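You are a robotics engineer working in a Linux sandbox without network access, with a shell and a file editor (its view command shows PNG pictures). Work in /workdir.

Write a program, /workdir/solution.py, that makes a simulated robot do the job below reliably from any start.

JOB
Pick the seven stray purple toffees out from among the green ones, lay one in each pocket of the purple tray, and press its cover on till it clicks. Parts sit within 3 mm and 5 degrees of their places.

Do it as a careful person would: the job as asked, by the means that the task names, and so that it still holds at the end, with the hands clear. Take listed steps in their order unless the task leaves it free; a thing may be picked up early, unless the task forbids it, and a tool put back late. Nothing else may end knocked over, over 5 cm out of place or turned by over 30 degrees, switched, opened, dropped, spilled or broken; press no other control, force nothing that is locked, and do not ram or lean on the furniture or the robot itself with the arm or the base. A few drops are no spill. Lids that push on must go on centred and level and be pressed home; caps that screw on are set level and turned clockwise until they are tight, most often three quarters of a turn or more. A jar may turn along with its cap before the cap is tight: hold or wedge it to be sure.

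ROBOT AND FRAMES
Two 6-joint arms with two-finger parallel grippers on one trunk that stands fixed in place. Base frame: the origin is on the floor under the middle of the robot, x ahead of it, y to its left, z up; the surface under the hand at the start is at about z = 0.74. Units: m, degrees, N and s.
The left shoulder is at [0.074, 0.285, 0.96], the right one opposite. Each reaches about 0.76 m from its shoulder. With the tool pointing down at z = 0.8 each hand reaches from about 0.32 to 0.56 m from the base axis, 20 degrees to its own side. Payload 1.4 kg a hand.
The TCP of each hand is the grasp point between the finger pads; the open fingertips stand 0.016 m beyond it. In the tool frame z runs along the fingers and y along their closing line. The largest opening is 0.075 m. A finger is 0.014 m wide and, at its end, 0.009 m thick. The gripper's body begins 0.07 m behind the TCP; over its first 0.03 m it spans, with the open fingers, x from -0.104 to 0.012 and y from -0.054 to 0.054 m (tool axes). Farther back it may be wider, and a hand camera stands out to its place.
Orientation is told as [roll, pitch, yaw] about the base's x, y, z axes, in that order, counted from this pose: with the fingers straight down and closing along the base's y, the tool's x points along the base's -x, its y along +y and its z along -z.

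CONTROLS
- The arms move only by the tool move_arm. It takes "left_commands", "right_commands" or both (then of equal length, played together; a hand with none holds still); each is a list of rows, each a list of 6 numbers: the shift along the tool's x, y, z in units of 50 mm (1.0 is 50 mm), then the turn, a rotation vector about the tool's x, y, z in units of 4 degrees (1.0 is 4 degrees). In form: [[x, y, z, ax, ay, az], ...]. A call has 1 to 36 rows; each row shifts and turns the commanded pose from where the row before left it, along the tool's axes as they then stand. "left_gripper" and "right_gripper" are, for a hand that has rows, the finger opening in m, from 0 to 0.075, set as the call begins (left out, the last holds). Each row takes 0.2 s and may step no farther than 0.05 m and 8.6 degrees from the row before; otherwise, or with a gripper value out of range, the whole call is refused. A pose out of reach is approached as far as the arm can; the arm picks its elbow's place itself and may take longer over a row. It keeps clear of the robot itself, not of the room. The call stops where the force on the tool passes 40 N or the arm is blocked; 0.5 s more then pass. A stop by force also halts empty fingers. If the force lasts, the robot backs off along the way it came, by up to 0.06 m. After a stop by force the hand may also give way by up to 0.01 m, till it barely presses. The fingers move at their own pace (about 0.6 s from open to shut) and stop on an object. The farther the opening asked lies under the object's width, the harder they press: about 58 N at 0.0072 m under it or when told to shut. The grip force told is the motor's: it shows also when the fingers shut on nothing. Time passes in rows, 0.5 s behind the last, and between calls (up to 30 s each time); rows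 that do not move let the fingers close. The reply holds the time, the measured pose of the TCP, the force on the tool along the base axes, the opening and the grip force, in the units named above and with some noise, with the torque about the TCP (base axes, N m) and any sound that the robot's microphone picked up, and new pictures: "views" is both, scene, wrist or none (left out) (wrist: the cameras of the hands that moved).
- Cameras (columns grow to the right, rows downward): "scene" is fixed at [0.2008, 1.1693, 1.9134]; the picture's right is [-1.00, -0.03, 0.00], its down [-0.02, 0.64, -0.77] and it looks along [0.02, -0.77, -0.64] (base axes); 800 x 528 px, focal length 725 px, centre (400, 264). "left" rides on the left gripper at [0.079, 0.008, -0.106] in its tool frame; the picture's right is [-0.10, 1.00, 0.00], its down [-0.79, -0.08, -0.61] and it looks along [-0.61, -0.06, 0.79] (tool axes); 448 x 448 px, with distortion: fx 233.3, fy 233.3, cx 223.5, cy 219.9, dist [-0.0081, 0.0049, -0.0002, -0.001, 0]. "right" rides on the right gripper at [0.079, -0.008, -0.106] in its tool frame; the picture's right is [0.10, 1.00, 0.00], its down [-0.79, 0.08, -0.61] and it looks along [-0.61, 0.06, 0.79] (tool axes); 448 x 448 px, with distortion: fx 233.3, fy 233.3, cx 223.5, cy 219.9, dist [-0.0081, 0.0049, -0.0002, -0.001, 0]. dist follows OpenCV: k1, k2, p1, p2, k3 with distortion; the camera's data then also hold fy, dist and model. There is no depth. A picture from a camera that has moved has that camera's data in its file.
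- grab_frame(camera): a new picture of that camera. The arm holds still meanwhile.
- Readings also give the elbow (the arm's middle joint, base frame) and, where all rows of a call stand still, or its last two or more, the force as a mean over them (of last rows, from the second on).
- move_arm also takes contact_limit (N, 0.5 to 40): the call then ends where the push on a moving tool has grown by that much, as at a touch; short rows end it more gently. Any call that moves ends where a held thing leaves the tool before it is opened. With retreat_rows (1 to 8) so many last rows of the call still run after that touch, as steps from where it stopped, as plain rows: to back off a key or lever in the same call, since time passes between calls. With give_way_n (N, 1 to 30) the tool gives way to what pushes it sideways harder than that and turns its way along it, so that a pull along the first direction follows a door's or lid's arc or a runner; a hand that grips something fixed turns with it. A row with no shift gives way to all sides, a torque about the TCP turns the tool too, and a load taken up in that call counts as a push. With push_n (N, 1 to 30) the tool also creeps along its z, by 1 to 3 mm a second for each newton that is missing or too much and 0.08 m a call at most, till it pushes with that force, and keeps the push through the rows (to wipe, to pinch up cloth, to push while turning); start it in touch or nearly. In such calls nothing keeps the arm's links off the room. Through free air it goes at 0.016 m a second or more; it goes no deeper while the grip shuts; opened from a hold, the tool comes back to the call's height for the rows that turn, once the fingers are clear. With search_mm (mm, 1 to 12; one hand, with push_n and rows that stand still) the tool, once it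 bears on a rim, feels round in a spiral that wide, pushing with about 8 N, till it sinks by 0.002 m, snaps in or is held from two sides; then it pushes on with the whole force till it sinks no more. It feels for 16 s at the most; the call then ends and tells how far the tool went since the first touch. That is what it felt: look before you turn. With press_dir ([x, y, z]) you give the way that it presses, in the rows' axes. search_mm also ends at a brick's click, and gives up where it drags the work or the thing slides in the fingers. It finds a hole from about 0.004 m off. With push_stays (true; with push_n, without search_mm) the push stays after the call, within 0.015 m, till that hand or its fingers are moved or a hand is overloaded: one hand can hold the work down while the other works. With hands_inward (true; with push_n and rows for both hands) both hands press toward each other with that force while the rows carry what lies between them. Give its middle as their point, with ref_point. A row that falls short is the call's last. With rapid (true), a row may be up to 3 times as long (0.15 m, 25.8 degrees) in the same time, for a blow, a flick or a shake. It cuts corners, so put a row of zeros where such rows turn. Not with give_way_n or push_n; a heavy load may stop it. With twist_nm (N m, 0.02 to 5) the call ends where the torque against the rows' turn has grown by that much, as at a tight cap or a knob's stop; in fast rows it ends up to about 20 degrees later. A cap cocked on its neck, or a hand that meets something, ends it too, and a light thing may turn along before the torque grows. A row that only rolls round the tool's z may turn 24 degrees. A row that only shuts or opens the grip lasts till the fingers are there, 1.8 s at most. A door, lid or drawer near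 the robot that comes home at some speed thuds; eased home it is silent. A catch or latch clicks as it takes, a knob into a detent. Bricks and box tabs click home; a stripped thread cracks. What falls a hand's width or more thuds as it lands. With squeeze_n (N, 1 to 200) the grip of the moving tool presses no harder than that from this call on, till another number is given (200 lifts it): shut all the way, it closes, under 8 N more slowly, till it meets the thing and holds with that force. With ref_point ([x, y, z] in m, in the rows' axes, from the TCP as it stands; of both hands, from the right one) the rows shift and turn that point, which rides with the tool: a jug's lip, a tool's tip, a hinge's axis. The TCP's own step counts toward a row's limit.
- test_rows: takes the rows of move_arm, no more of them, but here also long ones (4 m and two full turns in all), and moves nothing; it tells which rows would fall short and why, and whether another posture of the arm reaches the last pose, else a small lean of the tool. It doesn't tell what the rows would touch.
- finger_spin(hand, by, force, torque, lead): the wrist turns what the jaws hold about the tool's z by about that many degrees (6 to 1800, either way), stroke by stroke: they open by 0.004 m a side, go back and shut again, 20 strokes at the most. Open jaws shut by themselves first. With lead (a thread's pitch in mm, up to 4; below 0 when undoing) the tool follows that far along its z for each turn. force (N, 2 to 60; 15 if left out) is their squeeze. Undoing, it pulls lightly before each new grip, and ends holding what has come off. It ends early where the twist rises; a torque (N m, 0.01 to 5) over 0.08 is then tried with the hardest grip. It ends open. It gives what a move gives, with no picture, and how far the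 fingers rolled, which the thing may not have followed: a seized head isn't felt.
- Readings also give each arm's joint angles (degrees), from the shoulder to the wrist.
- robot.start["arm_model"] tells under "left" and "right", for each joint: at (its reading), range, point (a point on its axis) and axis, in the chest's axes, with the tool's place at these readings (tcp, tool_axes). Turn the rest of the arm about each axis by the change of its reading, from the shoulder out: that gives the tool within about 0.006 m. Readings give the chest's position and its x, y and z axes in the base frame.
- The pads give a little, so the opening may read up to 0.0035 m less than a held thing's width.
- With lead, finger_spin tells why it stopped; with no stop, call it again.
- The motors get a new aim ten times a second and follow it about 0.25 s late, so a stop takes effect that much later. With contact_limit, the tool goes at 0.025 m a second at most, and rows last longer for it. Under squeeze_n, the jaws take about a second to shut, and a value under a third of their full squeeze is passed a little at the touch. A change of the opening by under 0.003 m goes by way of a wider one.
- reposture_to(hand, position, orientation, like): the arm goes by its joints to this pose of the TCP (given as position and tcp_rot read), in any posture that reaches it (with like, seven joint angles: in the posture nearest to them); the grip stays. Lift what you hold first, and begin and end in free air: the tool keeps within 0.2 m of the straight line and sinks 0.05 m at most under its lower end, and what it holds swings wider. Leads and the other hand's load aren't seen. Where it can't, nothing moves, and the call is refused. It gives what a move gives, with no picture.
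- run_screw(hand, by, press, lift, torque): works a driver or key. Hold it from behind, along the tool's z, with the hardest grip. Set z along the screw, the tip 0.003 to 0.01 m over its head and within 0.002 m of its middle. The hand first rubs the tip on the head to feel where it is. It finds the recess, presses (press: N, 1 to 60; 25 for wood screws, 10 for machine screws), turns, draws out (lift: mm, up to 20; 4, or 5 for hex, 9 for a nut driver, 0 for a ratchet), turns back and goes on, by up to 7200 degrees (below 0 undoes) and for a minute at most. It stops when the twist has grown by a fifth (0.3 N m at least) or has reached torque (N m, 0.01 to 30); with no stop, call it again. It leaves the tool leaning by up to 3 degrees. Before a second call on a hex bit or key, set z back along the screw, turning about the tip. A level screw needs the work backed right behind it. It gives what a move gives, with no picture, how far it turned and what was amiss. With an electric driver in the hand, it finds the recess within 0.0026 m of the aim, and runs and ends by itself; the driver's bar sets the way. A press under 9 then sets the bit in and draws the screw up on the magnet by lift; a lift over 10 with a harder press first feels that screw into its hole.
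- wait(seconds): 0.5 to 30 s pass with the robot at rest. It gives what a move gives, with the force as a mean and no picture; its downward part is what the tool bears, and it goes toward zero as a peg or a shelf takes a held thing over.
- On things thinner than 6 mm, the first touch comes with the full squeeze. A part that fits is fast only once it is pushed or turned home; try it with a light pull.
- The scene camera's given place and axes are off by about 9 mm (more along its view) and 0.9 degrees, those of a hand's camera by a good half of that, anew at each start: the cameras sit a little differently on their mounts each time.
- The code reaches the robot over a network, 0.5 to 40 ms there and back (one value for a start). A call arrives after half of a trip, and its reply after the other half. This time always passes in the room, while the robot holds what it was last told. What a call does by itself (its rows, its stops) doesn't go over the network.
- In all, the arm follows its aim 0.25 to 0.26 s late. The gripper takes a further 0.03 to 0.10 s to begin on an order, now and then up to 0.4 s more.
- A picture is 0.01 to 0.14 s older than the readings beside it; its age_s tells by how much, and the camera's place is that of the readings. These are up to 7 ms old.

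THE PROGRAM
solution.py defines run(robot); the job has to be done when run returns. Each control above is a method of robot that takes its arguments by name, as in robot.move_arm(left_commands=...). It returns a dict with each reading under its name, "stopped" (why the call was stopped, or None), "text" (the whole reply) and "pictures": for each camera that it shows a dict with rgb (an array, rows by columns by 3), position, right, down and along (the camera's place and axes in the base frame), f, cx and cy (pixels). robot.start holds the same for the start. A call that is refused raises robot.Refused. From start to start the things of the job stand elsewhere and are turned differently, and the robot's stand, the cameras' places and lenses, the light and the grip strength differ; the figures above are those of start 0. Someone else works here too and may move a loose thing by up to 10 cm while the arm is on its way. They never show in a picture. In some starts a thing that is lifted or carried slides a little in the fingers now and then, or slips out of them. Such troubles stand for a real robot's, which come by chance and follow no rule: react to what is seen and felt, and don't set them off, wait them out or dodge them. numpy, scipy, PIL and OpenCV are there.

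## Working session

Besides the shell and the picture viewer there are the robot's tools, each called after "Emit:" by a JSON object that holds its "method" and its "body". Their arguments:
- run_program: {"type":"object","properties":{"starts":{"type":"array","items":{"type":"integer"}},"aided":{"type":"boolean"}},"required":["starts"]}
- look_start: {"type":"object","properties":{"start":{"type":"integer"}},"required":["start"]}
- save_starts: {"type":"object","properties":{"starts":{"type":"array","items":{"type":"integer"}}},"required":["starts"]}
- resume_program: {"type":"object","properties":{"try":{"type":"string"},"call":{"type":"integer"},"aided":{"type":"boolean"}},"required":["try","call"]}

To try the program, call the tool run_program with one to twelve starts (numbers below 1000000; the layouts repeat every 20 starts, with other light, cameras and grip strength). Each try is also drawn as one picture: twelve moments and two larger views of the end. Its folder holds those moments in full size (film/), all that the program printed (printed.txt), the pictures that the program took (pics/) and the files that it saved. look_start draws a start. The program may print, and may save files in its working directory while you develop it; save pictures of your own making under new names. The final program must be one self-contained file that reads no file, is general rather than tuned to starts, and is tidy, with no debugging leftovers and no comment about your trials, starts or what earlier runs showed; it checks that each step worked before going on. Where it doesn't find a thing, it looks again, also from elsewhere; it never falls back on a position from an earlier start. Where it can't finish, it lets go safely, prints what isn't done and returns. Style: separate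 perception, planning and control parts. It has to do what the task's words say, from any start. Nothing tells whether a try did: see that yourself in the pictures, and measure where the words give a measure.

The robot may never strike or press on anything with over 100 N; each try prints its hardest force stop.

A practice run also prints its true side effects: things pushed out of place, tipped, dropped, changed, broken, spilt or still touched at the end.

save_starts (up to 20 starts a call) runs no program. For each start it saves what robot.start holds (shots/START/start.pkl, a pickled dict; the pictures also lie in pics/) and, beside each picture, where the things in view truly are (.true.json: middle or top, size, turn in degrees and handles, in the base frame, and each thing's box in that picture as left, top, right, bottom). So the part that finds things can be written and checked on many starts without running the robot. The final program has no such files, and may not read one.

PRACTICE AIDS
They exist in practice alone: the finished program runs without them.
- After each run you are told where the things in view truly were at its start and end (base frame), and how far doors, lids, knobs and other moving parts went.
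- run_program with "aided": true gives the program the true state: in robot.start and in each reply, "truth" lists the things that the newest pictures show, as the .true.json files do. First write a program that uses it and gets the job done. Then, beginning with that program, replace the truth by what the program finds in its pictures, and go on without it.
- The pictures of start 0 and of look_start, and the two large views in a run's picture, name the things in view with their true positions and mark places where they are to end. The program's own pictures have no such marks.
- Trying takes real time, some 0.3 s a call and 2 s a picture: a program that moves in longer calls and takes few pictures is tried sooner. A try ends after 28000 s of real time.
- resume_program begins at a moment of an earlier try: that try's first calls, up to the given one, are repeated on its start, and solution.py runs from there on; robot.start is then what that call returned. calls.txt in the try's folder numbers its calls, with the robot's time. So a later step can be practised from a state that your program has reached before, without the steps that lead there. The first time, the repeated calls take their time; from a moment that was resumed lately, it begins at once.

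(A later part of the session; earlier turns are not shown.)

```bash
cd /workdir && cat dev/p2.py
```

```text
# ------------------------------------------------------------------ planning

LIFT = 64 * MM              # takes a toffee from the bin's floor over its rim
TIP_ABOVE_BASE = 3.5 * MM   # how far the fingertips stay above a toffee's underside
CAMERA_TO_BASE = 99 * MM    # how near a hand's camera may come to the axis of its arm's base
RELEASE_OPENING, SLIDING_OPENING = 37 * MM, 12 * MM
HOOK_SLACK = 11 * MM        # how far short of an edge the fingers come down to draw it
HOOK_GIVE = 4 * MM          # how far they bend back as they draw
LONGEST_DRAW = 37 * MM      # how far the tray or the bin may be drawn out from under the plate

# The tool's pose in the thing's frame as it grips, and as it comes down, which is tilted next to a wall.
Grip = namedtuple("Grip", "tool entry opening cost")
Move = namedtuple("Move", "cost toffee grip place")
Draw = namedtuple("Draw", "tool shift")


class Kinematics:
    """The arm's joints as the robot describes them."""

    def __init__(self, start, side):
        model = start["arm_model"][side]
        self.used = [i for i, axis in enumerate(model["axis"]) if np.any(axis)]
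        chest = pose(np.array(start["chest axes"]).T, start["chest position"])
        self.at = np.array(model["at"])[self.used] * DEG
        self.limits = np.array(model["range"])[self.used] * DEG + (3 * DEG, -3 * DEG)
        self.limits[2, 0] = max(self.limits[2, 0], 25 * DEG)
        self.points = transform(chest, np.array(model["point"])[self.used])
        axes = np.array(model["axis"])[self.used] @ chest[:3, :3].T
        self.axes = axes / np.linalg.norm(axes, axis=1)[:, None]
        self.tool = chest @ pose(orthonormal(np.array(model["tool_axes"]).T), model["tcp"])

    def bearing(self, pos):
        return np.arctan2(pos[1] - self.points[0, 1], pos[0] - self.points[0, 0])

    def distance(self, pos):
        return np.linalg.norm(pos[:2] - self.points[0, :2])

    def forward(self, joints):
        frame, points, axes = np.eye(4), [], []
        for turn, point, axis in zip(rotation(self.axes * (joints - self.at)[:, None]), self.points, self.axes):
            points.append(transform(frame, point))
            axes.append(frame[:3, :3] @ axis)
            frame = frame @ pose(turn, point - turn @ point)
        frame = frame @ self.tool
        return frame, np.vstack([np.cross(axes, frame[:3, 3] - points).T, np.transpose(axes)])

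    def solve(self, goal):
        """Joint angles that reach the goal with some room to spare, or None."""
        bearing = self.bearing(goal[:3, 3])
        roll = wrap(bearing - yaw_of(goal @ pose(FINGERS_DOWN)))
        if abs(roll) > np.abs(self.limits[5]).max() + 15 * DEG:
            return None
        joints = np.array([bearing * np.sign(self.axes[0, 2]), 0.6, 1.7, 0.9, np.pi / 2,
                           roll * np.sign(self.axes[5] @ self.tool[:3, 2])])
        weight = np.array([1, 1, 1, 0.2, 0.2, 0.2])
        for _ in range(14):
            joints = np.clip(joints, *self.limits.T)
            frame, jac = self.forward(joints)
            error, jac = weight * gap(frame, goal), jac * weight[:, None]
            if np.linalg.norm(error) < 2e-5:
                return joints
            step = np.linalg.solve(jac.T @ jac + 1e-5 * np.eye(6), jac.T @ error)
            joints = joints + step * min(1, 0.5 / np.abs(step).max())
        return None


def body_points(tool, opening):
    """The outer corners of the gripper and its camera."""
    jaw = opening / 2 / MM
    corners = ((7, jaw + 18, 0), (12, max(jaw + 26, 35), -70), (-60, max(jaw + 26, 45), -70), (-104, 36, -70),
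               (29, 10, -90), (95, 15, -100))
    return transform(tool, np.array([(x, side * y, z) for side in (-1, 1) for x, y, z in corners]) * MM)


def clears_plate(tool, opening):
    """Whether the hand keeps clear of the robot's own plate, with some room for steering."""
    corners = body_points(tool, opening)
    return not np.any((corners[:, 0] < PLATE_X + 7 * MM) & (corners[:, 2] < PLATE_Z + 4 * MM))


def grip_on(heading, lean, tip_height, along=0.0):
    """The tool's pose in a thing's frame, along being towards the side away from the camera.

    tip_height is how far the fingers' lowest corner stays above the thing's origin.
    """
    drop = FINGER_REACH * np.cos(lean) + FINGER_HALF_WIDTH * abs(np.sin(lean))
    offset = along - 10 * MM * np.sin(lean)
    return tool_pose((offset * np.cos(heading), offset * np.sin(heading), tip_height + drop), heading, lean)


FINGER_EDGES = np.array([(x, y, z) for first, last, thickness, z in FINGER_STEPS
                         for x in np.linspace(first, last, (last - first) // 7 + 1) for y in (0, thickness)]) * MM


def finger_points(tool, opening):
    """Points on the fingers' lower edges."""
    one = FINGER_EDGES + (0, opening / 2, 0)
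    return transform(tool, np.vstack([one, one * (1, -1, 1)]))


def entries(heading, lean, along):
    """One grip on a toffee with all the ways to come down to it: narrower, or tilted sideways about the fingertips."""
    tool = grip_on(heading * DEG, lean * DEG, TIP_ABOVE_BASE - TOFFEE_HALF[2], along * MM)
    pivot = pose(pos=(0, 0, FINGER_REACH - 5 * MM))
    cost = 0.2 * abs(lean + 8) + 0.3 * max(lean - 8, 0) + 0.15 * abs(along)
    grips = []
    for tilt, (opening, tightness) in product((0, 5, -5, 9, -9, 14, -14), ((42, 0), (38, 2), (35.5, 5))):
        entry = tool @ pivot @ pose(rotation([tilt * DEG, 0, 0])) @ inverse(pivot)
        lowest = finger_points(entry, opening * MM)[:, 2].min() + TOFFEE_HALF[2]
        entry = shifted(entry, z=max(2 * MM - lowest, 0)) if tilt else tool
        grips.append(Grip(tool, entry, opening * MM, cost + tightness + 0.35 * abs(tilt) + (tilt != 0)))
    return grips


GRIPS = [entries(*choice) for choice in product((90, -90), (-10, -5, -15, 0, 8, 16, 24), (0, -5, 5, -10, 10, -15, 15))]
GRIP_FINGERS = np.array([[finger_points(grip.entry, grip.opening) for grip in row] for row in GRIPS])
GRIP_COSTS = np.array([[grip.cost for grip in row] for row in GRIPS])


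def ranked_grips(toffee, surroundings, wanted_room=5 * MM):
    """Grips whose fingers fit between walls and neighbours, best first. A neighbour gives way to a light touch."""
    fingers = transform(toffee, GRIP_FINGERS)
    wall, neighbour = surroundings.from_walls(fingers), surroundings.from_toffees(fingers) + 2 * MM
    costs = GRIP_COSTS + (2 * np.maximum(wanted_room - wall, 0) + 1.5 * np.maximum(wanted_room - neighbour, 0)) / MM
    costs[np.minimum(wall, neighbour) < 0.5 * MM] = np.inf
    grips = [row[cost.argmin()]._replace(cost=cost.min()) for row, cost in zip(GRIPS, costs) if cost.min() < np.inf]
    return sorted((grip for grip in grips if surroundings.clears_stand(body_points(toffee @ grip.entry, grip.opening))),
                  key=lambda grip: grip.cost)


def can_take(hand, toffee, grip):
    return hand.can_work_at(toffee @ grip.entry, grip.opening) and (
        grip.entry is grip.tool or hand.can_work_at(toffee @ grip.tool, 35 * MM))


def can_grip(hand, toffee):
    """Whether the hand could grip the toffee if it lay alone."""
    return any(can_take(hand, toffee, row[0]) for row in GRIPS)


def ranked_places(hand, tool, places):
    """The places (cost, pose), turned either way, best first. It costs more to have the camera near the plate or facing it."""
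    def awkward(goal):
        return 0.6 * max(8 * MM - hand.past_plate(goal), 0) / MM + abs(yaw_of(goal @ pose(FINGERS_DOWN))) / (90 * DEG)

    ways = [(cost + awkward(way @ tool), way) for cost, place in places for way in both_ways(place)]
    return sorted(ways, key=lambda pair: pair[0])


def plan_move(hand, toffee, grips, places, has_room=lambda tool: True):
    """The cheapest way to take the toffee to one of the places, which are given as (cost, pose); or None."""
    best, least = None, np.inf
    for grip in sorted(grips, key=lambda grip: grip.cost):
        ways = ranked_places(hand, grip.tool, places) if grip.cost < least else []
        if ways and grip.cost + ways[0][0] < least and can_take(hand, toffee, grip):
            for cost, way in ways:
                if grip.cost + cost < least and has_room(way @ grip.tool) and hand.can_work_at(way @ grip.tool, RELEASE_OPENING):
                    best, least = Move(grip.cost + cost, toffee, grip, way), grip.cost + cost
    return best


def best_place(hand, tool, places, opening):
    """The cheapest of the places that the hand can take its load to, or None."""
    for _, way in ranked_places(hand, tool, places):
        if hand.reaches(way @ tool, opening) and hand.past_plate(way @ tool) > -10 * MM:
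            return way
    return None


TOFFEE_FOOT = with_z(np.vstack([rectangle_points(TOFFEE_HALF[:2], 6 * MM, 1 * MM)[0], [(0, 0), (0, 0.015), (0, -0.015)]]))


def clear_places(surroundings, taker, takers_bin, pockets):
    """Places in the bin, in its frame, from which the taker can bring a toffee to a pocket; as (cost, pose)."""
    points = np.vstack([TOFFEE_FOOT, with_z(rectangle_points(np.array([30, 14]) * MM, 7 * MM, 0)[0])])
    spots = np.array(list(product(range(-110, 111, 5), range(-85, 91, 5), (0,)))) * MM
    scored = []
    for yaw in np.arange(0, 180, 15) * DEG:
        place = flat_pose(0, 0, LYING_Z - TABLE_Z, yaw)
        rooms = surroundings.room(transform(surroundings.bin, transform(place, points) + spots[:, None]))
        for spot, room in zip(spots[rooms > 0], rooms[rooms > 0]):
            scored.append((min(room, 12 * MM) - 0.03 * taker.arm.distance(transform(takers_bin, spot)), shifted(place, *spot)))
    tried, places = [], []
    for _, place in sorted(scored, key=lambda pair: -pair[0]):
        if len(tried) < 14 and all(apart(place, other) > 25 * MM or abs(wrap(yaw_of(place) - yaw_of(other), np.pi)) > 40 * DEG
                                   for other in tried):
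            tried.append(place)
            grips = ranked_grips(surroundings.bin @ place, surroundings, 8 * MM)
            moves = [plan_move(taker, shifted(takers_bin @ place, x, y), grips, pockets) for x, y in ((-0.008, 0), (0.008, 0.008))]
            if None not in moves:
                places.append((max(move.cost for move in moves), place))
    return places


def presses_on(hand, toffee):
    """The poses in which the hand can set its fingertips on the toffee's back."""
    presses = [toffee @ grip_on(heading * DEG, lean * DEG, TOFFEE_HALF[2])
               for lean, heading in product((-10, 0, 10, 20), (0, 180, 90, -90))]
    return [press for press in presses if hand.reaches(press, SLIDING_OPENING) and hand.reaches(shifted(press, z=LIFT), SLIDING_OPENING)]


def grip_cost(toffee, surroundings, grippers, most=np.inf):
    """The cost of the best grip that one of the grippers can take on the toffee, but no more than most."""
    for grip in ranked_grips(toffee, surroundings, 7 * MM):
        if grip.cost < most and any(can_take(gripper, shifted(toffee, x=-4 * MM), grip) for gripper in grippers):
            return grip.cost
    return most


def plan_slide(hand, surroundings, grippers, most):
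    """A press on a toffee and a shift to where one of the grippers can take it, for less than most; or None."""
    def has_room(press):
        return (surroundings.from_walls(finger_points(press, SLIDING_OPENING)) > 1 * MM
                and surroundings.clears_stand(body_points(press, SLIDING_OPENING)))

    toffee, shifts = surroundings.toffee, []
    foot = transform(toffee, TOFFEE_FOOT)
    for shift in np.array(list(product(range(-42, 43, 7), range(-42, 43, 7), (0,)))) * MM:
        swept = foot + shift * np.array([0.33, 0.66, 1])[:, None, None]
        pushed = -surroundings.from_toffees(swept).min()
        if pushed < 8 * MM and surroundings.from_walls(swept[-1]) > 2 * MM and np.linalg.norm(shift) > 9 * MM:
            shifts.append((0.15 * np.linalg.norm(shift) / MM + max(pushed / MM + 2, 0), *shift[:2]))
    presses = [press for press in presses_on(hand, toffee)
               if has_room(press) and surroundings.from_toffees(finger_points(press, SLIDING_OPENING)) > -1.5 * MM]
    best = None
    for cost, x, y in sorted(shifts)[:40]:
        ends = (press for press in presses if has_room(shifted(press, x, y)) and hand.reaches(shifted(press, x, y), SLIDING_OPENING))
        press = next(ends, None) if cost < most else None
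        if press is not None:
            total = cost + grip_cost(shifted(toffee, x, y), surroundings, grippers, most)
            if total < most:
                best, most = Draw(press, np.array([x, y])), total
    return best


def free_run(frame, half, direction, cover, wanted):
    """How much of the wanted way a thing can be drawn before it meets the cover."""
    border, covers_border = (with_z(rectangle_points(size, 5 * MM, 0)[0]) for size in (half, COVER_HALF[:2]))
    for way in np.arange(0, wanted, MM):
        there = shifted(frame, *direction * way)
        if min(beyond(cover, COVER_HALF[:2], transform(there, border)).min(),
               beyond(there, half, transform(cover, covers_border)).min()) < 5 * MM:
            return way
    return wanted


def plan_tray_draw(hand, tray, pockets, cover, wanted):
    """The shut fingers in the middle one of these pockets, and the shift with which they draw the tray forward."""
    pocket = min(pockets, key=lambda pocket: abs(pocket[1, 3] - tray[1, 3]) - 0.3 * pocket[0, 3])
    pocket = max(both_ways(pocket), key=lambda way: way[0, 1])
    forward = pocket[:2, 1]
    way = free_run(tray, TRAY_HALF, forward, cover, wanted)
    tool = pocket @ grip_on(90 * DEG, 0, 3 * MM - TOFFEE_HALF[2], POCKET_HALF[1] - FINGER_HALF_WIDTH - HOOK_SLACK)
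    return Draw(tool, forward * way) if way > 4 * MM and hand.can_work_at(tool, 0) else None


def plan_bin_draw(hand, bin_pose, cover, wanted):
    """The shut fingers inside the bin's far wall, and the shift with which they draw it forward."""
    forward = bin_pose[:2, 1]
    way = free_run(bin_pose, BIN_HALF, forward, cover, wanted)
    for x, lean, heading in product((0, 0.03, -0.03), (0, 10, 20), (0, 180)):
        spot = bin_pose @ pose(pos=(x, BIN_HALF[1] - BIN_WALL - FINGER_STEPS[1][2] * MM - HOOK_SLACK, 0))
        tool = spot @ grip_on(heading * DEG, lean * DEG, 28 * MM, -10 * MM)
        if way > 4 * MM and hand.can_work_at(tool, 0, 40 * MM) and hand.reaches(shifted(tool, *forward * (way + 2 * HOOK_SLACK)), 0):
            return Draw(tool, forward * way)
    return None


def plan_pinch(hand, toffee):
    """The tool's pose in a seated toffee's frame with the fingertips beside it, just over the deck; or None."""
    over_deck = DECK_H - POCKET_FLOOR_H - TOFFEE_HALF[2] + 1 * MM
    for lean, along in ((-5, 0), (-10, 0), (0, 0), (-15, 0), (-15, 6), (8, 0), (-15, 12)):
        for heading in (90, -90):
            tool = grip_on(heading * DEG, lean * DEG, over_deck, along * MM)
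            if hand.can_work_at(toffee @ tool, RELEASE_OPENING, 30 * MM) and hand.past_plate(toffee @ tool) > 3 * MM:
                return tool
    return None


def viewpoint(hand, target, distance, turns=(0, 25, 50, -25, 75, -50), leans=(0, 10, 20, 30), rise=0.4):
    """A pose that shows the target clear of the fingers and of the plate, or None.

    turns are from the arm's own direction, in degrees like the leans; rise is the
    tangent of the angle by which the target lies above the picture's middle.
    """
    ray = np.array([0, -rise, 1]) / np.hypot(rise, 1)
    bearing = hand.arm.bearing(target)
    for turn, lean, farther in product(turns, leans, (0, 0.015, 0.03)):
        tool = tool_pose((0, 0, 0), bearing + np.sign(bearing) * turn * DEG, lean * DEG)
        tool[:3, 3] = target - transform(tool @ hand.eye.mount, ray * (distance + farther))
        camera = (tool @ hand.eye.mount)[:3, 3]
        past_plate = camera[0] + (target[0] - 0.035 - camera[0]) * (camera[2] - PLATE_Z) / (camera[2] - target[2])
        if past_plate > PLATE_X and tool[2, 3] > target[2] + 0.074 and hand.reaches(tool, 42 * MM):
            return tool
    return None


def plan_cover_grip(hand, cover, tray):
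    """A grip on the handle, across it or else over its ends, and the cover's place to go with it."""
    home = shifted(tray, z=COVER_HOME_H)
    for headings, opening in (((90, -90), 34 * MM), ((0, 180), 66 * MM)):
        for lean, heading in product((-8, 0, 6, 12, 18, 24, 30), headings):
            tool = grip_on(heading * DEG, lean * DEG, 2 * COVER_HALF[2] + 4 * MM)
            if hand.can_work_at(cover @ tool, opening, 40 * MM) and best_place(hand, tool, [(0, home)], opening) is not None:
                return Grip(tool, tool, opening, 0)
    return None


# ------------------------------------------------------------------- control

STILL = [0.0] * 6


class Setback(Exception):
    """A step didn't work; the job is taken up again from a new look."""


@dataclass
class Load:
    """What a hand carries."""

    tool: np.ndarray        # the tool's pose in the thing's frame
    taken_at: np.ndarray    # the tool's pose when it gripped
    first_print: np.ndarray = None      # a toffee's print as it looked then


def steps_to(start, end, step):
    """Evenly spaced poses on the straight way from start, which is left out, to end."""
    way = gap(start, end)
    count = int(max(np.linalg.norm(way[:3]) / step, np.linalg.norm(way[3:]) / (8 * DEG))) + 1
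    return [moved(start, way * (i + 1) / count) for i in range(count)]


class Hand:
    """Moves one arm, in poses as its eye believes them to be."""

    def __init__(self, robot, side):
        self.robot, self.side = robot, side
        self.arm = Kinematics(robot.start, side)
        self.reply = robot.start
        self.command = self.reading()
        self.eye = Eye(inverse(self.reading()) @ View(robot.start["pictures"][side]).pose)
        self.interrupted = False
        self.sounds = []
        self.load = None

    def read(self, name):
        return self.reply[self.side + "_" + name]

    def reading(self):
        turn = Rotation.from_euler("xyz", self.read("tcp_rot"), degrees=True).as_matrix()
        return pose(turn @ FINGERS_DOWN, self.read("position"))

    def pose(self):
        reading = self.reading()
        return moved(reading, self.eye.offset(self.arm.bearing(reading[:3, 3])))

    def holds(self):
        return self.read("width") > 8 * MM and self.read("grasp_force") > 4

    def as_read(self, goal):
        return moved(goal, -self.eye.offset(self.arm.bearing(goal[:3, 3])))

    def reaches(self, goal, opening):
        command = self.as_read(goal)
        return clears_plate(command, opening) and not self.off_the_base(command).any() and self.arm.solve(command) is not None

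    def off_the_base(self, command):
        """The level shift that keeps the camera clear of the arm's own base."""
        out = (command @ self.eye.mount)[:2, 3] - self.arm.points[0, :2]
        return out * max(CAMERA_TO_BASE / np.linalg.norm(out) - 1, 0)

    def past_plate(self, goal):
        """How far the camera would stand out beyond the plate's edge; behind it, the plate hides the work."""
        return (goal @ self.eye.mount)[0, 3] - PLATE_X

    def can_work_at(self, goal, opening, lift=LIFT):
        return self.past_plate(goal) > -3 * MM and self.reaches(goal, opening) and self.reaches(shifted(goal, z=lift), opening)

    def send(self, rows, **options):
        self.reply = self.robot.move_arm(**{self.side + "_commands": rows}, **options)
        self.sounds.append(str(self.reply.get("heard", "")))

    def play(self, path, opening=None, rest=0, look=True, **options):
        """Run through the commanded poses, wait for the soft arm to stop swinging, then take a picture."""
        rows = []
        for before, after in zip([self.command] + path, path):
            step = inverse(before) @ after
            rows.append(np.r_[step[:3, 3] / 0.05, rotvec(step[:3, :3]) / (4 * DEG)].tolist())
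        if opening is not None:
            options[self.side + "_gripper"] = float(np.clip(opening, 0, FULL_OPENING))
        self.send(rows + [STILL] * rest, **options)
        self.interrupted = bool(self.reply["stopped"]) or any("out of reach" in key for key in self.reply)
        if self.interrupted:
            self.command = self.reading()
        elif path:
            self.command = path[-1]
        for _ in range(5):
            before = self.reading()
            self.send([STILL], views="wrist" if look else "none")
            if np.linalg.norm(gap(before, self.reading())[:3]) < 0.7 * MM:
                break
        if look:
            reading = self.reading()
            self.eye.take(self.reply["pictures"][self.side], reading, self.arm.bearing(reading[:3, 3]))

    def straight(self, command, step=0.035, **options):
        self.follow(steps_to(self.command, command, step), **options)

    def follow(self, path, **options):
        while len(path) > 30:
            self.play(path[:30], **dict(options, look=False))
            if self.interrupted:
                return self.play([], **dict(options, rest=1))
            path = path[30:]
        self.play(path, **options)

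    def go(self, goal, **options):
        self.straight(self.as_read(goal), **options)

    def nudge(self, six, **options):
        """Move the command by so much, which also works off the joints' friction."""
        self.straight(moved(self.command, np.asarray(six, float)), **options)

    def rise(self, height, **options):
        self.straight(pose(self.command[:3, :3], self.command[:3, 3] * (1, 1, 0)
                           + (0, 0, self.reading()[2, 3] + height)), step=0.02, **options)

    def draw(self, shift, extra=0.0):
        """Move so far on the level against a friction that holds the soft arm back, then ease off."""
        at_ease = gap(self.reading(), self.command)
        goal = shifted(self.reading(), *shift * (1 + extra / np.linalg.norm(shift)))
        for _ in range(7):
            rest, strain = gap(self.reading(), goal), gap(moved(self.reading(), at_ease), self.command)
            dbg('draw', rest / ([MM] * 3 + [DEG] * 3), strain[:3] / MM)
            if rest[:2] @ shift < 1.5 * MM * np.linalg.norm(shift) or np.linalg.norm(strain[:3]) > 50 * MM:
                break
            self.nudge(rest, step=0.005, look=False)
        self.straight(moved(self.reading(), at_ease), step=0.005, look=False)

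    def grip(self, opening, rest=3, **options):
        self.play([], opening=opening, rest=rest, **options)

    def swing(self, goal, **options):
        """Go by the joints, which keeps clear of their limits, and never dip below the ends."""
        command = self.as_read(goal)
        first = np.array(self.read("joint angles"))[self.arm.used] * DEG
        last = self.arm.solve(command)
        if last is None:
            return self.straight(command, **options)
        lowest = min(self.command[2, 3], command[2, 3])
        fine = [self.arm.forward(first + (last - first) * share)[0] for share in np.linspace(0, 1, 21)]
        ways = np.array([gap(a, b) for a, b in zip(fine, fine[1:])])
        count = int(20 * max(np.linalg.norm(ways[:, :3], axis=1).max() / 0.033,
                             np.linalg.norm(ways[:, 3:], axis=1).max() / (7 * DEG))) + 1
        path = [self.arm.forward(first + (last - first) * i / count)[0] for i in range(1, count)]
        path = [shifted(frame, *1.3 * self.off_the_base(frame), max(lowest - frame[2, 3], 0)) for frame in path] + [command]
        self.follow([frame for start, end in zip([self.command] + path, path) for frame in steps_to(start, end, 0.045)], **options)

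    def steer(self, aim, good_enough, tries=7):
        """Nudge towards the pose that aim() reads from the newest picture; True once it is there."""
        trailing = gap(self.reading(), self.command)[:3]
        for attempt in range(tries + 1):
            goal = aim()
            error = gap(self.pose(), goal)
            dbg('steer', error / ([MM] * 3 + [DEG] * 3))
            if good_enough(inverse(goal) @ self.pose()):
                return True
            held_back = np.linalg.norm(gap(self.reading(), self.command)[:3] - trailing) > 12 * MM
            if attempt == tries or held_back or (attempt > 1 and self.interrupted):
                return False
            self.nudge(error * (1 if np.linalg.norm(error[:3]) > 4 * MM else 0.8), step=0.008)
```

```bash
cd /workdir && sed -n 1,330p dev/p3.py
```

```text
def within(x, y, z, turn):
    """A test for steer: the tool is no farther off than this along and about its own axes."""
    return lambda off: (np.abs(off[:3, 3]) < (x, y, z)).all() and np.linalg.norm(rotvec(off[:3, :3])) < turn


def check(condition, what):
    if not condition:
        raise Setback(what)


def need(found, what):
    check(found is not None, what)
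    return found


class Job:
    """The steps of the job, each checked before the next."""

    LEFT_ENTRY = tool_pose((0.32, 0.15, 0.95), -30 * DEG, 10 * DEG)
    PARKED = {"left": tool_pose((0.28, 0.40, 0.98), 0), "right": tool_pose((0.32, -0.38, 0.95), 0)}
    TRAY_LOOKOUTS = [(0.28, -0.33), (0.31, -0.52), (0.3, -0.15), (0.45, -0.35), (0.33, 0.0), (0.45, -0.55)]
    LOOKOUTS = list(product((0.27, 0.42), (-0.55, -0.4, -0.25, -0.1, 0.05, 0.17)))
    COVER_LOOKOUTS = [(0.52, -0.3), (0.5, -0.5), (0.4, -0.3), (0.5, -0.12), (0.3, -0.35), (0.35, -0.55), (0.35, 0.0)]

    def __init__(self, robot):
        self.left, self.right = Hand(robot, "left"), Hand(robot, "right")
        self.active = self.left
        self.tray = None
        self.empty = set()      # the numbers of the pockets that were seen to be empty
        self.seated = {}        # the poses of the toffees in the pockets, in the tray's frame, by their numbers
        self.wrapper = Wrapper()
        self.bins = {}          # the bin's pose as each hand saw it last
        self.tray_drawn, self.bin_drawn = 0.0, False
        self.loose = []         # the other purple toffees; their poses, like the next ones, are in the bin's frame
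        self.tried = []         # a toffee's pose for each turn that it has had
        self.failed = []        # the poses of the tool in which grips failed

    # The hands

    def work_with(self, hand):
        """Get the other hand out of the way and this one ready."""
        if hand is not self.active:
            if self.active is self.left and self.left.pose()[2, 3] < 0.93:
                self.left.swing(self.LEFT_ENTRY, look=False)
            self.active.swing(self.PARKED[self.active.side], look=False)
            self.active = hand
            if hand is self.left:
                hand.swing(self.LEFT_ENTRY, look=False)
        if not hand.eye.calibrated:
            self.calibrate(hand)
        return hand

    def calibrate(self, hand):
        """Find the fingertips against the bare table until two pictures agree."""
        inwards = 1 if hand is self.right else -1
        mounts = []
        for y, yaw, lean in ((0.2, 0, 20), (0.25, 10, 25), (0.15, 20, 20), (0.3, -15, 15), (0.1, 25, 25), (0.2, 35, 30),
                             (0.35, 0, 10), (0.3, -30, 20)):
            hand.swing(tool_pose((0.44, -inwards * y, 0.94), inwards * yaw * DEG, lean * DEG), opening=FULL_OPENING)
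            mount = find_fingertips(hand.eye.view, hand.eye.mount, hand.read("width"))
            dbg('mount', None if mount is None else mount[:3, 3] / MM)
            if mount is None:
                continue
            for earlier in mounts:
                if np.linalg.norm(gap(earlier, mount)[:3]) < 1.2 * MM:
                    hand.eye.mount, hand.eye.calibrated = moved(earlier, gap(earlier, mount) / 2), True
                    return
            mounts.append(mount)
        raise Setback(f"the {hand.side} fingertips don't show clearly")

    def check_hold(self, hand):
        """Make sure that the load is still there, and note how it sits in the fingers now."""
        check(hand.holds(), "the load slipped out")
        if hand.past_plate(hand.pose()) > -5 * MM:
            load, guess = hand.load, hand.pose() @ inverse(hand.load.tool)
            thing = follow_held_cover(hand.eye, guess) if load.first_print is None else follow_held_toffee(hand.eye, guess, load.first_print)
            load.tool = inverse(need(thing, "the load has shifted")) @ hand.pose()

    def release(self, hand):
        hand.grip(hand.read("width") + 6.5 * MM, look=False)
        hand.load = None
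        hand.rise(LIFT, look=False)

    def set_down(self, hand, tool):
        """Lower the load from above this pose of the tool until it lies, and let go."""
        hand.go(shifted(tool, z=20 * MM), look=False)
        hand.nudge(gap(hand.pose(), shifted(tool, z=-1 * MM)), step=0.008, look=False)
        self.release(hand)

    def recover(self, setback):
        """Put back what is held, and get the hand up out of the way."""
        print("Trying again:", setback)
        hand = self.active
        if hand.holds() and hand.load is not None:
            hand.rise(max(hand.load.taken_at[2, 3] + LIFT - hand.pose()[2, 3], 0), look=False)
            hand.swing(shifted(hand.load.taken_at, z=LIFT), look=False)
            self.set_down(hand, hand.load.taken_at)
        elif hand.holds():
            self.release(hand)
        hand.load = None
        if hand.pose()[2, 3] < 0.82:
            hand.rise(0.835 - hand.pose()[2, 3], look=False)

    # Looking

    def look_at(self, hand, target, distance, **options):
        """Take a picture of the target; False if there is no pose for it."""
        tool = viewpoint(self.work_with(hand), np.asarray(target), distance, **options)
        if tool is not None:
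            hand.swing(tool, opening=None if hand.load else 4 * MM)
        return tool is not None

    def locate_tray(self):
        last_seen = [] if self.tray is None else [self.tray[:2, 3]]
        for x, y in last_seen + self.TRAY_LOOKOUTS:
            if self.look_at(self.right, (x, y, TABLE_Z), 0.3, leans=(-15, -5, 5, 15, 25)):
                tray = find_tray(self.right.eye, (x, y), 0.2)
                if tray is not None:
                    self.tray = tray
                    return
        raise Setback("the tray is not to be seen")

    def follow_tray(self):
        """Bring the tray's pose up to date by the newest picture, which may be a close one."""
        self.tray = need(follow_tray(self.right.eye, self.tray, close=True), "the tray has moved")

    def follow_seated(self, number):
        """Bring a seated toffee's pose up to date by the newest picture; False if it doesn't show."""
        toffee = follow_seated_toffee(self.right.eye, self.tray @ self.seated.get(number, SEATS[number]), self.wrapper)
        if toffee is not None:
            self.seated[number] = inverse(self.tray) @ toffee
            dbg('OFFSET', number, self.off_centre(number) / [MM, MM, DEG])
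        return toffee is not None

    def judge_pocket(self, number):
        """Note what the newest picture shows in the pocket; False if that is unclear."""
        if is_bare(self.right.eye, self.tray @ SEATS[number]):
            self.empty.add(number)
            self.seated.pop(number, None)
            return True
        self.empty.discard(number)
        return self.follow_seated(number)

    def is_seated(self, toffee):
        return any(apart(self.right.eye.seen_at_height(toffee, other[2, 3]), other) < 12 * MM
                   and abs(wrap(yaw_of(toffee) - yaw_of(other), np.pi)) < 20 * DEG
                   for other in (self.tray @ seated for seated in self.seated.values()))

    def inspect_tray(self):
        """Look into every pocket, from elsewhere too if one is unclear. Returns the toffees that lie loose on the tray."""
        if self.tray is None:
            self.locate_tray()
        unclear = list(range(len(SEATS)))
        for attempt, leans in enumerate(((-15, -10, -5, 0, 10), (-20, -15, -5, 5), (-5, 5, 15), (10, 20, 0))):
            target = self.tray @ SEATS[unclear[attempt % len(unclear)]] if len(unclear) < len(SEATS) else self.tray
            check(self.look_at(self.right, target[:3, 3], 0.245, leans=leans, rise=0.4), "the tray is out of reach")
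            tray = follow_tray(self.right.eye, self.tray)
            if tray is None:
                self.locate_tray()
                continue
            self.tray = tray
            unclear = [number for number in unclear if not self.judge_pocket(number)]
            dbg('POCKETS', sorted(self.empty), sorted(self.seated), unclear)
            if not unclear:
                break
        self.seated = {number: toffee for number, toffee in self.seated.items() if number not in unclear}
        return [toffee for toffee in find_toffees(self.right.eye, self.tray[:3, 3], 0.13, TABLE_Z + DECK_H + 4 * MM)
                if not self.is_seated(toffee)]

    def pockets(self):
        """The empty pockets as (cost, pose). Those nearest the plate come first, since fewer grips suit them."""
        poses = sorted((self.tray @ SEATS[number] for number in self.empty), key=lambda pocket: pocket[0, 3])
        return [(80 * (pocket[0, 3] - poses[0][0, 3]), pocket) for pocket in poses]

    def note_toffees(self, found):
        for toffee in found:
            toffee = inverse(self.bins[self.right]) @ toffee
            self.loose = [other for other in self.loose if apart(other, toffee) > 25 * MM] + [toffee]

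    def locate_bin(self):
        """Search for the bin, beginning where it was last seen or else beside the tray."""
        likely = self.bins.get(self.right, shifted(self.tray, 0.06, 0.32))[:2, 3]
        for x, y in [likely - (0, 0.04)] + sorted(self.LOOKOUTS, key=lambda spot: np.linalg.norm(spot - likely))[:8]:
            if self.look_at(self.right, (x, y, LYING_Z), 0.3, rise=0.25):
                found = find_bin(self.right.eye, flat_pose(x, y + 0.04, TABLE_Z, -90 * DEG), 0.15, 40 * DEG, three_walls_show)
                if found is not None:
                    self.bins[self.right] = found
                    return
        raise Setback("the bin is not to be seen")

    def bin_for(self, hand):
        return self.bins.get(hand, self.bins[self.right])

    def follow_bin(self, hand, reach=50 * MM):
        """Bring the bin's pose up to date by the hand's newest picture; False if too little of it shows."""
        found = find_bin(hand.eye, self.bin_for(hand), reach, 8 * DEG)
        if found is not None:
            self.bins[hand] = found
        return found is not None

    def survey(self, on_tray):
        """Look into the bin, then farther round, until as many loose toffees are known as there are pockets to fill."""
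        def look_over(centre, reach):
            self.note_toffees(toffee for toffee in find_toffees(self.right.eye, centre, reach)
                              if beyond(self.tray, TRAY_HALF, toffee[:3, 3]) > 0)

        self.locate_bin()
        self.loose = []
        self.note_toffees(on_tray)
        middle = self.bins[self.right][:3, 3]
        in_bin = [transform(self.bins[self.right], (x, y, 0))[:2] for x, y in ((-0.07, 0), (0.08, 0.04), (0.08, -0.05))]
        between = (middle[:2] + self.tray[:2, 3]) / 2
        look_over(middle, 0.25)
        for x, y in in_bin + sorted(self.LOOKOUTS, key=lambda spot: np.linalg.norm(spot - between)):
            if len(self.loose) + len(self.seated) >= len(SEATS):
                break
            if self.look_at(self.right, (x, y, LYING_Z), 0.28, rise=0.33):
                look_over(np.array([x, y]), 0.22)
        check(self.loose, "no more purple toffees are to be seen")

    def examine(self, hand, toffee):
        """A close look at a loose toffee and the room round it."""
        check(self.look_at(hand, (self.bin_for(hand) @ toffee)[:3, 3], 0.2, rise=0.36), "a toffee is out of reach")
        if beyond(np.eye(4), BIN_HALF, toffee[:3, 3]) < 0.06:
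            self.follow_bin(hand)
        toffee = self.bin_for(hand) @ toffee
        found = find_toffees(hand.eye, toffee[:3, 3], 45 * MM, toffee[2, 3])
        check(found, "a toffee is gone")
        toffee = flattened(min(found, key=lambda other: apart(other, toffee)))
        self.wrapper.learn(hand.eye, toffee)
        return Surroundings(hand.eye, self.bin_for(hand), self.tray, toffee[:3, 3], 0.11, toffee)

    def plan(self, hand, toffee, places, most, **options):
        """Examine the toffee and plan its move, shunning the grips that failed; None if it costs too much."""
        seen = self.examine(hand, toffee)
        failed = [seen.bin @ tool for tool in self.failed if apart(tool, toffee) < 40 * MM]
        grips = [grip._replace(cost=grip.cost + 5 * sum(np.linalg.norm(gap(seen.toffee @ grip.entry, tool)[3:]) < 7 * DEG for tool in failed))
                 for grip in ranked_grips(seen.toffee, seen, (5 + 2 * len(failed)) * MM)]
        move = plan_move(hand, seen.toffee, grips, places, **options)
        dbg('plan', hand.side, len(grips), most, None if move is None else f"cost {move.cost:.1f} grip {move.grip.cost:.1f} w {move.grip.opening} lean {np.arcsin(-move.grip.tool[2, 0]) / DEG:.0f} tilt {rotvec(move.grip.tool[:3, :3].T @ move.grip.entry[:3, :3])[0] / DEG:.0f} wall {seen.from_walls(finger_points(seen.toffee @ move.grip.entry, move.grip.opening)) / MM:.1f} nb {seen.from_toffees(finger_points(seen.toffee @ move.grip.entry, move.grip.opening)) / MM:.1f}")
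        return None if move is None or move.cost > most + 4 * len(failed) else move

    # Making room under the plate

    def draw_tray(self, draw):
        hand, hook = self.right, inverse(self.tray) @ draw.tool

        def aim(height):
            self.follow_tray()
            return shifted(self.tray @ hook, z=height)

        hand.swing(shifted(draw.tool, z=50 * MM), opening=2 * MM)
        hand.go(aim(15 * MM), step=0.015)
        check(hand.steer(lambda: aim(0), within(4 * MM, 4 * MM, 1.5 * MM, 3 * DEG)), "the fingers don't get into a pocket")
        hand.draw(draw.shift, HOOK_SLACK + HOOK_GIVE)
        hand.rise(LIFT, look=False)
        self.tray = shifted(self.tray, *draw.shift)

    def draw_tray_out(self):
        """While empty pockets lie so near the plate that the camera can't see into them, draw the tray forward."""
        for _ in range(3):
            before, pockets = self.tray, [pocket for _, pocket in self.pockets()]
            room = pockets[0][0, 3] - PLATE_X if pockets else np.inf
            wanted = max(min(70 * MM - room, LONGEST_DRAW - self.tray_drawn), 46 * MM - room)
            draw = room < 57 * MM and wanted > 6 * MM and plan_tray_draw(self.right, before, pockets, self.locate_cover(), wanted)
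            dbg('tray draw', room / MM, draw and draw.shift / MM)
            if not draw:
                return
            self.draw_tray(draw)
            self.inspect_tray()
            self.tray_drawn += apart(before, self.tray)

    def draw_bin_out(self):
        """If toffees lie so near the plate that no hand can grip them, draw the bin forward."""
        toffees = [self.bins[self.right] @ toffee for toffee in self.loose if beyond(np.eye(4), BIN_HALF, toffee[:3, 3]) < 0]
        hidden = [toffee[0, 3] for toffee in toffees if toffee[0, 3] < PLATE_X + 65 * MM
                  and not any(can_grip(hand, shifted(toffee, x=-4 * MM)) for hand in (self.right, self.left))]
        if self.bin_drawn or not hidden:
            return
        cover, wanted = self.locate_cover(), min(PLATE_X + 70 * MM - min(hidden), LONGEST_DRAW)
        for hand in (self.right, self.left):
            if plan_bin_draw(hand, self.bin_for(hand), cover, wanted) is not None:
                self.look_into_bin(hand)
                draw = need(plan_bin_draw(hand, self.bins[hand], cover, wanted), "the bin has moved")
                dbg('bin draw', hand.side, draw.shift / MM)
                hand.swing(shifted(draw.tool, z=50 * MM), opening=2 * MM, look=False)
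                hand.go(shifted(draw.tool, z=10 * MM), step=0.01, look=False)
                hand.nudge(gap(hand.pose(), draw.tool), step=0.005, look=False)
                self.bin_drawn = True
                hand.draw(draw.shift, HOOK_SLACK + HOOK_GIVE)
                hand.rise(50 * MM, look=False)
                self.bins = {hand: shifted(seen, *draw.shift) for hand, seen in self.bins.items()}
                return

    def look_into_bin(self, hand):
        """What the hand sees in the whole bin."""
        middle = transform(self.bin_for(hand), (0.02, 0, LYING_Z - TABLE_Z))
        check(self.look_at(hand, middle, 0.27, rise=0.42) and self.follow_bin(hand, 90 * MM), "the bin has moved")
        return Surroundings(hand.eye, self.bins[hand], self.tray, middle, 0.17)

    # Toffees

    def pick(self, hand, move):
        """Take the toffee and lift it."""
        def aim(tool, height):
            nonlocal toffee
            toffee = flattened(need(follow_toffee(hand.eye, toffee), "a toffee is gone"))
            return shifted(toffee @ tool, z=height)

        def reach_down(tool):
            if not hand.steer(lambda: aim(tool, 0), within(4 * MM, 2 * slack, 2 * MM, 4 * DEG), tries=3):
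                check(gap(toffee @ tool, hand.pose())[2] < 3.5 * MM, "the fingers met something")

        toffee, grip = move.toffee, move.grip
        self.failed.append(inverse(self.bin_for(hand)) @ toffee @ grip.entry)
        slack = (grip.opening - 2 * TOFFEE_HALF[0]) / 4
        lined_up = within(3 * MM, min(slack, 1.8 * MM), 3 * MM, 2.5 * DEG)
        hand.swing(shifted(toffee @ grip.entry, z=LIFT), opening=grip.opening)
        hand.go(aim(grip.entry, 25 * MM), step=0.015)
        check(hand.steer(lambda: aim(grip.entry, 19 * MM), lined_up), "the hand won't settle")
        hand.steer(lambda: aim(grip.entry, 9 * MM), lined_up, tries=3)
        reach_down(grip.entry)
        if grip.entry is not grip.tool:
            halfway = moved(grip.entry, gap(grip.entry, grip.tool) / 2)
            hand.steer(lambda: aim(halfway, 0), lined_up, tries=2)
            hand.grip(34.5 * MM, rest=1, look=False)
            hand.nudge(gap(hand.pose(), toffee @ grip.tool), step=0.004)
            reach_down(grip.tool)
```

```bash
cd /workdir && sed -n 330,620p dev/p3.py; cat dev/harness.py
```

```text
            reach_down(grip.tool)
        hand.grip(0, rest=6, squeeze_n=20)
        check(hand.holds() and abs(hand.read("width") - 2 * TOFFEE_HALF[0]) < 3.5 * MM, "the grip missed")
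        toffee = need(follow_toffee(hand.eye, toffee), "the grip missed")
        hand.load = Load(inverse(toffee) @ hand.pose(), hand.pose(), wrapper_print(hand.eye, toffee))
        self.wrapper.learn(hand.eye, toffee)
        dbg('grip', hand.load.tool[:3, 3] / MM, 'planned', grip.tool[:3, 3] / MM)
        hand.rise(LIFT + 4 * MM)
        self.check_hold(hand)
        spot = self.failed.pop()
        self.tried = [other for other in self.tried if apart(other, spot) > 40 * MM]

    def aim_at_tray(self, place, height):
        """The right hand's pose that has its load this high above a place on the tray, by the newest picture."""
        self.check_hold(self.right)
        self.follow_tray()
        return shifted(self.tray @ place @ self.right.load.tool, z=height)

    def misfit(self, place, points):
        """How far these points of the right hand's load are from where they belong on the tray."""
        return transform(inverse(self.tray @ place) @ self.right.pose() @ inverse(self.right.load.tool), points) - points

    def deliver(self, step):
        """Do a step that takes the load to the tray; while the load is still held, look for the tray and try again."""
        for _ in range(2):
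            try:
                return step()
            except Setback as setback:
                check(self.right.holds(), str(setback))
                print("Trying again:", setback)
                self.right.rise(max(0.835 - self.right.pose()[2, 3], 0), look=False)
                self.locate_tray()
        return step()

    def put_in_pocket(self):
        """Hold the toffee level over a pocket with the fingertips just clear of the deck, and let go."""
        hand, load = self.right, self.right.load
        pocket = need(best_place(hand, load.tool, self.pockets(), RELEASE_OPENING), "no empty pocket is within reach")
        place = inverse(self.tray) @ pocket
        number = min(self.empty, key=lambda number: apart(SEATS[number], place))

        def aim(extra=0.0):
            tool = self.aim_at_tray(place, 0)
            lowest = finger_points(tool, 2 * TOFFEE_HALF[0])[:, 2].min()
            return shifted(tool, z=max(TABLE_Z + DECK_H + 2 * MM - lowest, 2 * MM) + extra)

        def lined_up(tolerance):
            def test(off):
                misfit = self.misfit(place, np.array([(0, 0, 0), (0, TOFFEE_HALF[1], 0)]))
                turned = np.abs(misfit[1] - misfit[0]).max() / TOFFEE_HALF[1]
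                return np.abs(misfit[0, :2]).max() < tolerance and turned < 1.5 * DEG and abs(off[2, 3]) < 2 * tolerance
            return test

        stage = shifted(pocket @ load.tool, z=60 * MM)
        hand.swing(shifted(stage, x=max(25 * MM - hand.past_plate(stage), 0)))
        hand.go(aim(18 * MM), step=0.015)
        hand.steer(lambda: aim(8 * MM), lined_up(2 * MM), tries=3)
        check(hand.steer(aim, lined_up(1 * MM), tries=5) or hand.steer(aim, lined_up(1.6 * MM), tries=5),
              "the hand won't settle over the pocket")
        dbg('misfit', self.misfit(place, np.zeros(3)) / MM, 'way', yaw_of(place) / DEG, 'lean', np.arcsin(-load.tool[2, 0]) / DEG, 'tips', (finger_points(hand.pose(), 0.031)[:, 2].min() - 0.754) / MM)
        hand.grip(hand.read("width") + 6 * MM)
        hand.load = None
        self.empty.remove(number)
        self.follow_tray()
        dbg('RELEASED', number)
        landed = self.follow_seated(number)
        hand.rise(LIFT, look=False)
        check(landed, "a toffee doesn't show in its pocket")

    def fill_pocket(self, toffee, most):
        """Take the toffee to an empty pocket with the right hand; False if there is no way that costs at most so much."""
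        hand = self.right
        move = can_grip(hand, self.bins[hand] @ toffee) and self.plan(hand, toffee, self.pockets(), most)
        if move:
            self.pick(hand, move)
            self.deliver(self.put_in_pocket)
        return bool(move)

    def bring_nearer(self, hand, toffee, most):
        """Lay the toffee on a clear place where the right hand can grip it well; False if the hand can't."""
        def has_room(tool):
            return seen.room(finger_points(tool, RELEASE_OPENING)) > -1 * MM and seen.clears_stand(body_points(tool, RELEASE_OPENING))

        if not can_grip(hand, self.bin_for(hand) @ toffee):
            return False
        seen = self.look_into_bin(hand)
        places = clear_places(seen, self.right, self.bins[self.right], self.pockets())
        dbg('places', [(round(c), (p[:2, 3] / MM).round().astype(int).tolist(), round(yaw_of(p) / DEG)) for c, p in places])
        move = places and self.plan(hand, toffee, [(cost, seen.bin @ place) for cost, place in places], 2 * most, has_room=has_room)
        if not move:
            return False
        place = inverse(seen.bin) @ move.place
        self.pick(hand, move)
        hand.swing(shifted(move.place @ move.grip.tool, z=LIFT + 4 * MM))
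        self.check_hold(hand)
        check(self.follow_bin(hand, 30 * MM), "the bin has moved")
        self.set_down(hand, self.bins[hand] @ place @ hand.load.tool)
        self.loose.append(place)
        return True

    def slide_free(self, hand, toffee, anyhow):
        """Draw the toffee to where it is better to grip, with the fingertips on its back; False if the hand can't."""
        if not presses_on(hand, self.bin_for(hand) @ toffee):
            return False
        seen, hands = self.examine(hand, toffee), (self.right, self.left)
        draw = plan_slide(hand, seen, hands, np.inf if anyhow else grip_cost(seen.toffee, seen, hands))
        dbg('slide', hand.side, draw and draw.shift / MM)
        if draw is None:
            return False
        hand.swing(shifted(draw.tool, z=LIFT), opening=SLIDING_OPENING)
        found = follow_toffee(hand.eye, seen.toffee)
        check(found is not None or hand.past_plate(hand.pose()) < 0, "a toffee is gone")
        found = seen.toffee if found is None else flattened(found)
        press = found @ inverse(seen.toffee) @ draw.tool
        hand.go(shifted(press, z=12 * MM), look=False)
        hand.nudge(gap(hand.pose(), shifted(press, z=-4.5 * MM)), step=0.005, look=False)
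        hand.draw(draw.shift)
        hand.rise(LIFT, look=False)
        self.loose.append(inverse(seen.bin) @ shifted(found, *draw.shift))
        return True

    def turns_had(self, toffee):
        return sum(apart(toffee, other) < 35 * MM for other in self.tried)

    def move_on(self, toffee):
        """Take the toffee one step towards a pocket. One that is hard to grip waits until the easy ones have made room."""
        def grips(most):
            return [partial(self.fill_pocket, toffee, most), partial(self.bring_nearer, self.left, toffee, most),
                    partial(self.bring_nearer, self.right, toffee, most)]

        turn = self.turns_had(toffee)
        self.tried.append(toffee)
        slides = [partial(self.slide_free, hand, toffee, turn % 3 == 0) for hand in (self.right, self.left)]
        if turn > 0:
            steps = slides + grips(60) if turn % 3 == 0 else grips(24) + slides + grips(60)
            check(any(step() for step in steps), "there is no way to grip a toffee")
        elif not self.fill_pocket(toffee, 16):
            self.loose.append(toffee)

    def fill_tray(self):
        """Bring loose toffees to the tray until a look shows one in every pocket."""
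        for _ in range(4):
            on_tray = self.inspect_tray()
            if len(self.seated) == len(SEATS):
                return
            if not on_tray:
                self.draw_tray_out()
            self.survey(on_tray)
            self.draw_bin_out()
            for _ in range(20):
                if self.loose and self.empty:
                    self.loose.sort(key=lambda toffee: (self.turns_had(toffee), self.right.arm.distance(
                        (self.bins[self.right] @ toffee)[:3, 3])))
                    dbg('NEXT', (self.bins[self.right] @ self.loose[0])[:3, 3] / MM, yaw_of(self.bins[self.right] @ self.loose[0]) / DEG, self.turns_had(self.loose[0]))
                    self.move_on(self.loose.pop(0))
        raise Setback("the tray doesn't get full")

    def off_centre(self, number):
        """A seated toffee's shift across and along its pocket, and its turn."""
        off = inverse(SEATS[number]) @ self.seated[number]
        return np.r_[off[:2, 3], wrap(yaw_of(off), np.pi)]

    def askew(self, shift, turn):
        return [number for number in self.seated
                if np.linalg.norm(self.off_centre(number)[:2]) > shift or abs(self.off_centre(number)[2]) > turn]

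    def centre_toffee(self, number):
        """Pinch a seated toffee lightly and shift it to the middle of its pocket."""
        hand = self.right
        pinch = need(plan_pinch(hand, self.tray @ self.seated[number]), "a pocket is out of reach")
        seat = max(both_ways(SEATS[number]), key=lambda way: way[:3, 0] @ self.seated[number][:3, 0])

        def toffee():
            self.follow_tray()
            check(self.follow_seated(number), "a toffee is gone")
            return self.tray @ self.seated[number]

        def centred():
            hold = inverse(toffee()) @ hand.pose()
            hold[2, 3] = pinch[2, 3]
            return self.tray @ seat @ hold

        dbg('CENTRE', number)
        hand.swing(shifted(self.tray @ self.seated[number] @ pinch, z=45 * MM), opening=RELEASE_OPENING)
        hand.go(shifted(toffee() @ pinch, z=12 * MM), step=0.015)
        hand.steer(lambda: shifted(toffee() @ pinch, z=7 * MM), within(3 * MM, 1.5 * MM, 3 * MM, 2 * DEG), tries=3)
        hand.steer(lambda: toffee() @ pinch, within(3 * MM, 1.5 * MM, 0.8 * MM, 2 * DEG), tries=5)
        hand.grip(25 * MM, rest=6, squeeze_n=3)
        hand.steer(centred, within(0.7 * MM, 0.9 * MM, 3 * MM, 2 * DEG), tries=6)
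        hand.grip(RELEASE_OPENING - 2 * MM, rest=4)
        toffee()
        hand.rise(LIFT, look=False)

    def centre_toffees(self):
        for shift in (2 * MM, 2.2 * MM, 2.4 * MM):
            self.fill_tray()
            askew = self.askew(shift, 3.5 * DEG)
            if not askew:
                return
            for number in askew:
                self.centre_toffee(number)
        self.fill_tray()

    # The cover

    def locate_cover(self):
        for x, y in self.COVER_LOOKOUTS:
            if self.look_at(self.right, (x, y, TABLE_Z + HANDLE_H), 0.24, rise=0.33):
                cover = find_cover(self.right.eye, (x, y), 0.2)
                if cover is not None:
                    return cover
        raise Setback("the cover is not to be seen")

    def take_cover(self, cover):
        """Grip the handle and lift."""
        hand = self.right
        grip = need(plan_cover_grip(hand, cover, self.tray), "the cover is out of reach")

        def above(height):
            def aim():
                nonlocal cover
                cover = need(follow_cover(hand.eye, cover), "the cover has moved")
                return shifted(cover @ grip.tool, z=height)
            return aim

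        hand.swing(shifted(cover @ grip.tool, z=40 * MM), opening=grip.opening)
        check(hand.steer(above(28 * MM), within(3 * MM, 2.5 * MM, 5 * MM, 2.5 * DEG)), "the hand won't settle")
        hand.nudge(gap(hand.pose(), cover @ grip.tool), step=0.01)
        hand.steer(above(0), within(2 * MM, 2 * MM, 2 * MM, 1.5 * DEG), tries=4)
        hand.grip(0, rest=6, squeeze_n=45)
        check(hand.holds(), "the grip missed the handle")
        cover = need(follow_cover(hand.eye, cover), "the grip missed the handle")
        hand.load = Load(inverse(cover) @ hand.pose(), hand.pose())
        hand.rise(45 * MM)
        self.check_hold(hand)

    def press_cover_on(self):
        hand = self.right
        home = need(best_place(hand, hand.load.tool, [(0, shifted(self.tray, z=COVER_HOME_H))], 30 * MM), "the tray is out of reach")
        place, rim = inverse(self.tray) @ home, underside(COVER_HALF * (1, 1, 0))

        def lined_up(_):
            off = self.misfit(place, rim)
            return np.abs(off[:, :2]).max() < 1.2 * MM and np.abs(off[:, 2] - 14 * MM).max() < 3.5 * MM

        hand.swing(shifted(home @ hand.load.tool, z=55 * MM))
        hand.go(self.aim_at_tray(place, 26 * MM))
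        hand.nudge(gap(hand.pose(), self.aim_at_tray(place, 14 * MM)), step=0.008)
        hand.steer(lambda: self.aim_at_tray(place, 14 * MM), lined_up)
        hand.sounds.clear()
        hand.nudge(gap(hand.pose(), shifted(self.tray @ place @ hand.load.tool, z=2 * MM)), step=0.004)
        for _ in range(8):
            self.aim_at_tray(place, 0)
            dbg('off', self.misfit(place, rim).ravel() / MM)
            clicked = any("snap" in sound or "click" in sound for sound in hand.sounds)
            hand.nudge((0, 0, -4 * MM, 0, 0, 0))
            if clicked:
                break
        hand.rise(-1 * MM, look=False)
        check(clicked, "the cover didn't click")
        self.release(hand)

    def close_tray(self):
        self.take_cover(self.locate_cover())
        self.deliver(self.press_cover_on)
        self.look_at(self.right, self.tray[:3, 3], 0.27, leans=(-10, 0, 10))
        cover = find_cover(self.right.eye, self.tray[:3, 3], 0.02)
        check(apart(self.locate_cover() if cover is None else cover, self.tray) < 20 * MM, "the cover has come off")

    def persist(self, step, tries):
        """Do the step, and after a setback begin it anew; True once it has worked."""
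        for _ in range(tries):
            try:
                step()
                return True
            except Setback as setback:
                self.recover(setback)
        return False

    def run(self):
        if not (self.persist(self.fill_tray, 14) and (self.persist(self.centre_toffees, 3) or self.persist(self.fill_tray, 4))):
            print("Not done:", len(SEATS) - len(self.seated), "pockets lack a toffee, and the cover is off.")
        elif not self.persist(self.close_tray, 6):
            print("Not done: the cover is not pressed on.")
        else:
            print("Done.")


def run(robot):
    Job(robot).run()


import pickle as _pk, traceback as _tb
class _Spy:
    def __init__(s,r): s._r=r; s.start=r.start; s.Refused=r.Refused; s.log=[('start',{},r.start,'')]
    def __getattr__(s,n):
        f=getattr(s._r,n)
        def g(*a,**k):
            r=f(*a,**k); who='>'.join(x.name for x in _tb.extract_stack()[:-1] if x.filename==g.__code__.co_filename and x.name not in("run","play","send","straight","follow","fill_tray","close_tray","<lambda>","deliver"))
            s.log.append((n,k,r,who)); h='left' if 'left_commands' in k else 'right'
            if n!='test_rows' and h+'_position' in r and (k.get('views')=='wrist' or r['stopped'] or r.get('heard') or ('views' not in k and (not _looks() or any('reach' in a for a in r)))):
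                _tr.append(f"{len(s.log)-1} {r['time']} {who} {h[0]} {r[h+'_position']} {r[h+'_tcp_rot']} F{r[h+'_force']} w{r[h+'_width']} g{r[h+'_grasp_force']} {r['stopped'] or ''} {[(a,v) for a,v in r.items() if 'reach' in a or 'sound' in a or 'hear' in a] or ''}")
            return r
        return g
def _looks():
    import sys
    f=sys._getframe()
    while f is not None:
        if f.f_code.co_name=='play': return f.f_locals['look']
        f=f.f_back
_tr=[]
def dbg(*a): _tr.append('   # '+' '.join(str(np.round(x,2)) if isinstance(x,(np.ndarray,float)) else str(x) for x in a))
_run=run
def run(robot):
    spy=_Spy(robot); np.set_printoptions(suppress=True,linewidth=200)
    try: _run(spy)
    finally:
        _pk.dump(spy.log,open('log.pkl','wb')); open('trace.txt','w').write('\n'.join(_tr)+'\n')
_maps=[]
def dbg_map(s,blue,taken):
    import os
    if os.path.exists('calls.txt') or 'runs' in os.getcwd():
        _maps.append(0); im=np.dstack([np.clip(np.nan_to_num(blue)*200,0,255)]*3).astype('uint8'); im[...,2]=np.maximum(im[...,2],taken*140); cv2.imwrite(f'map{len(_maps):02d}.png',im)
```

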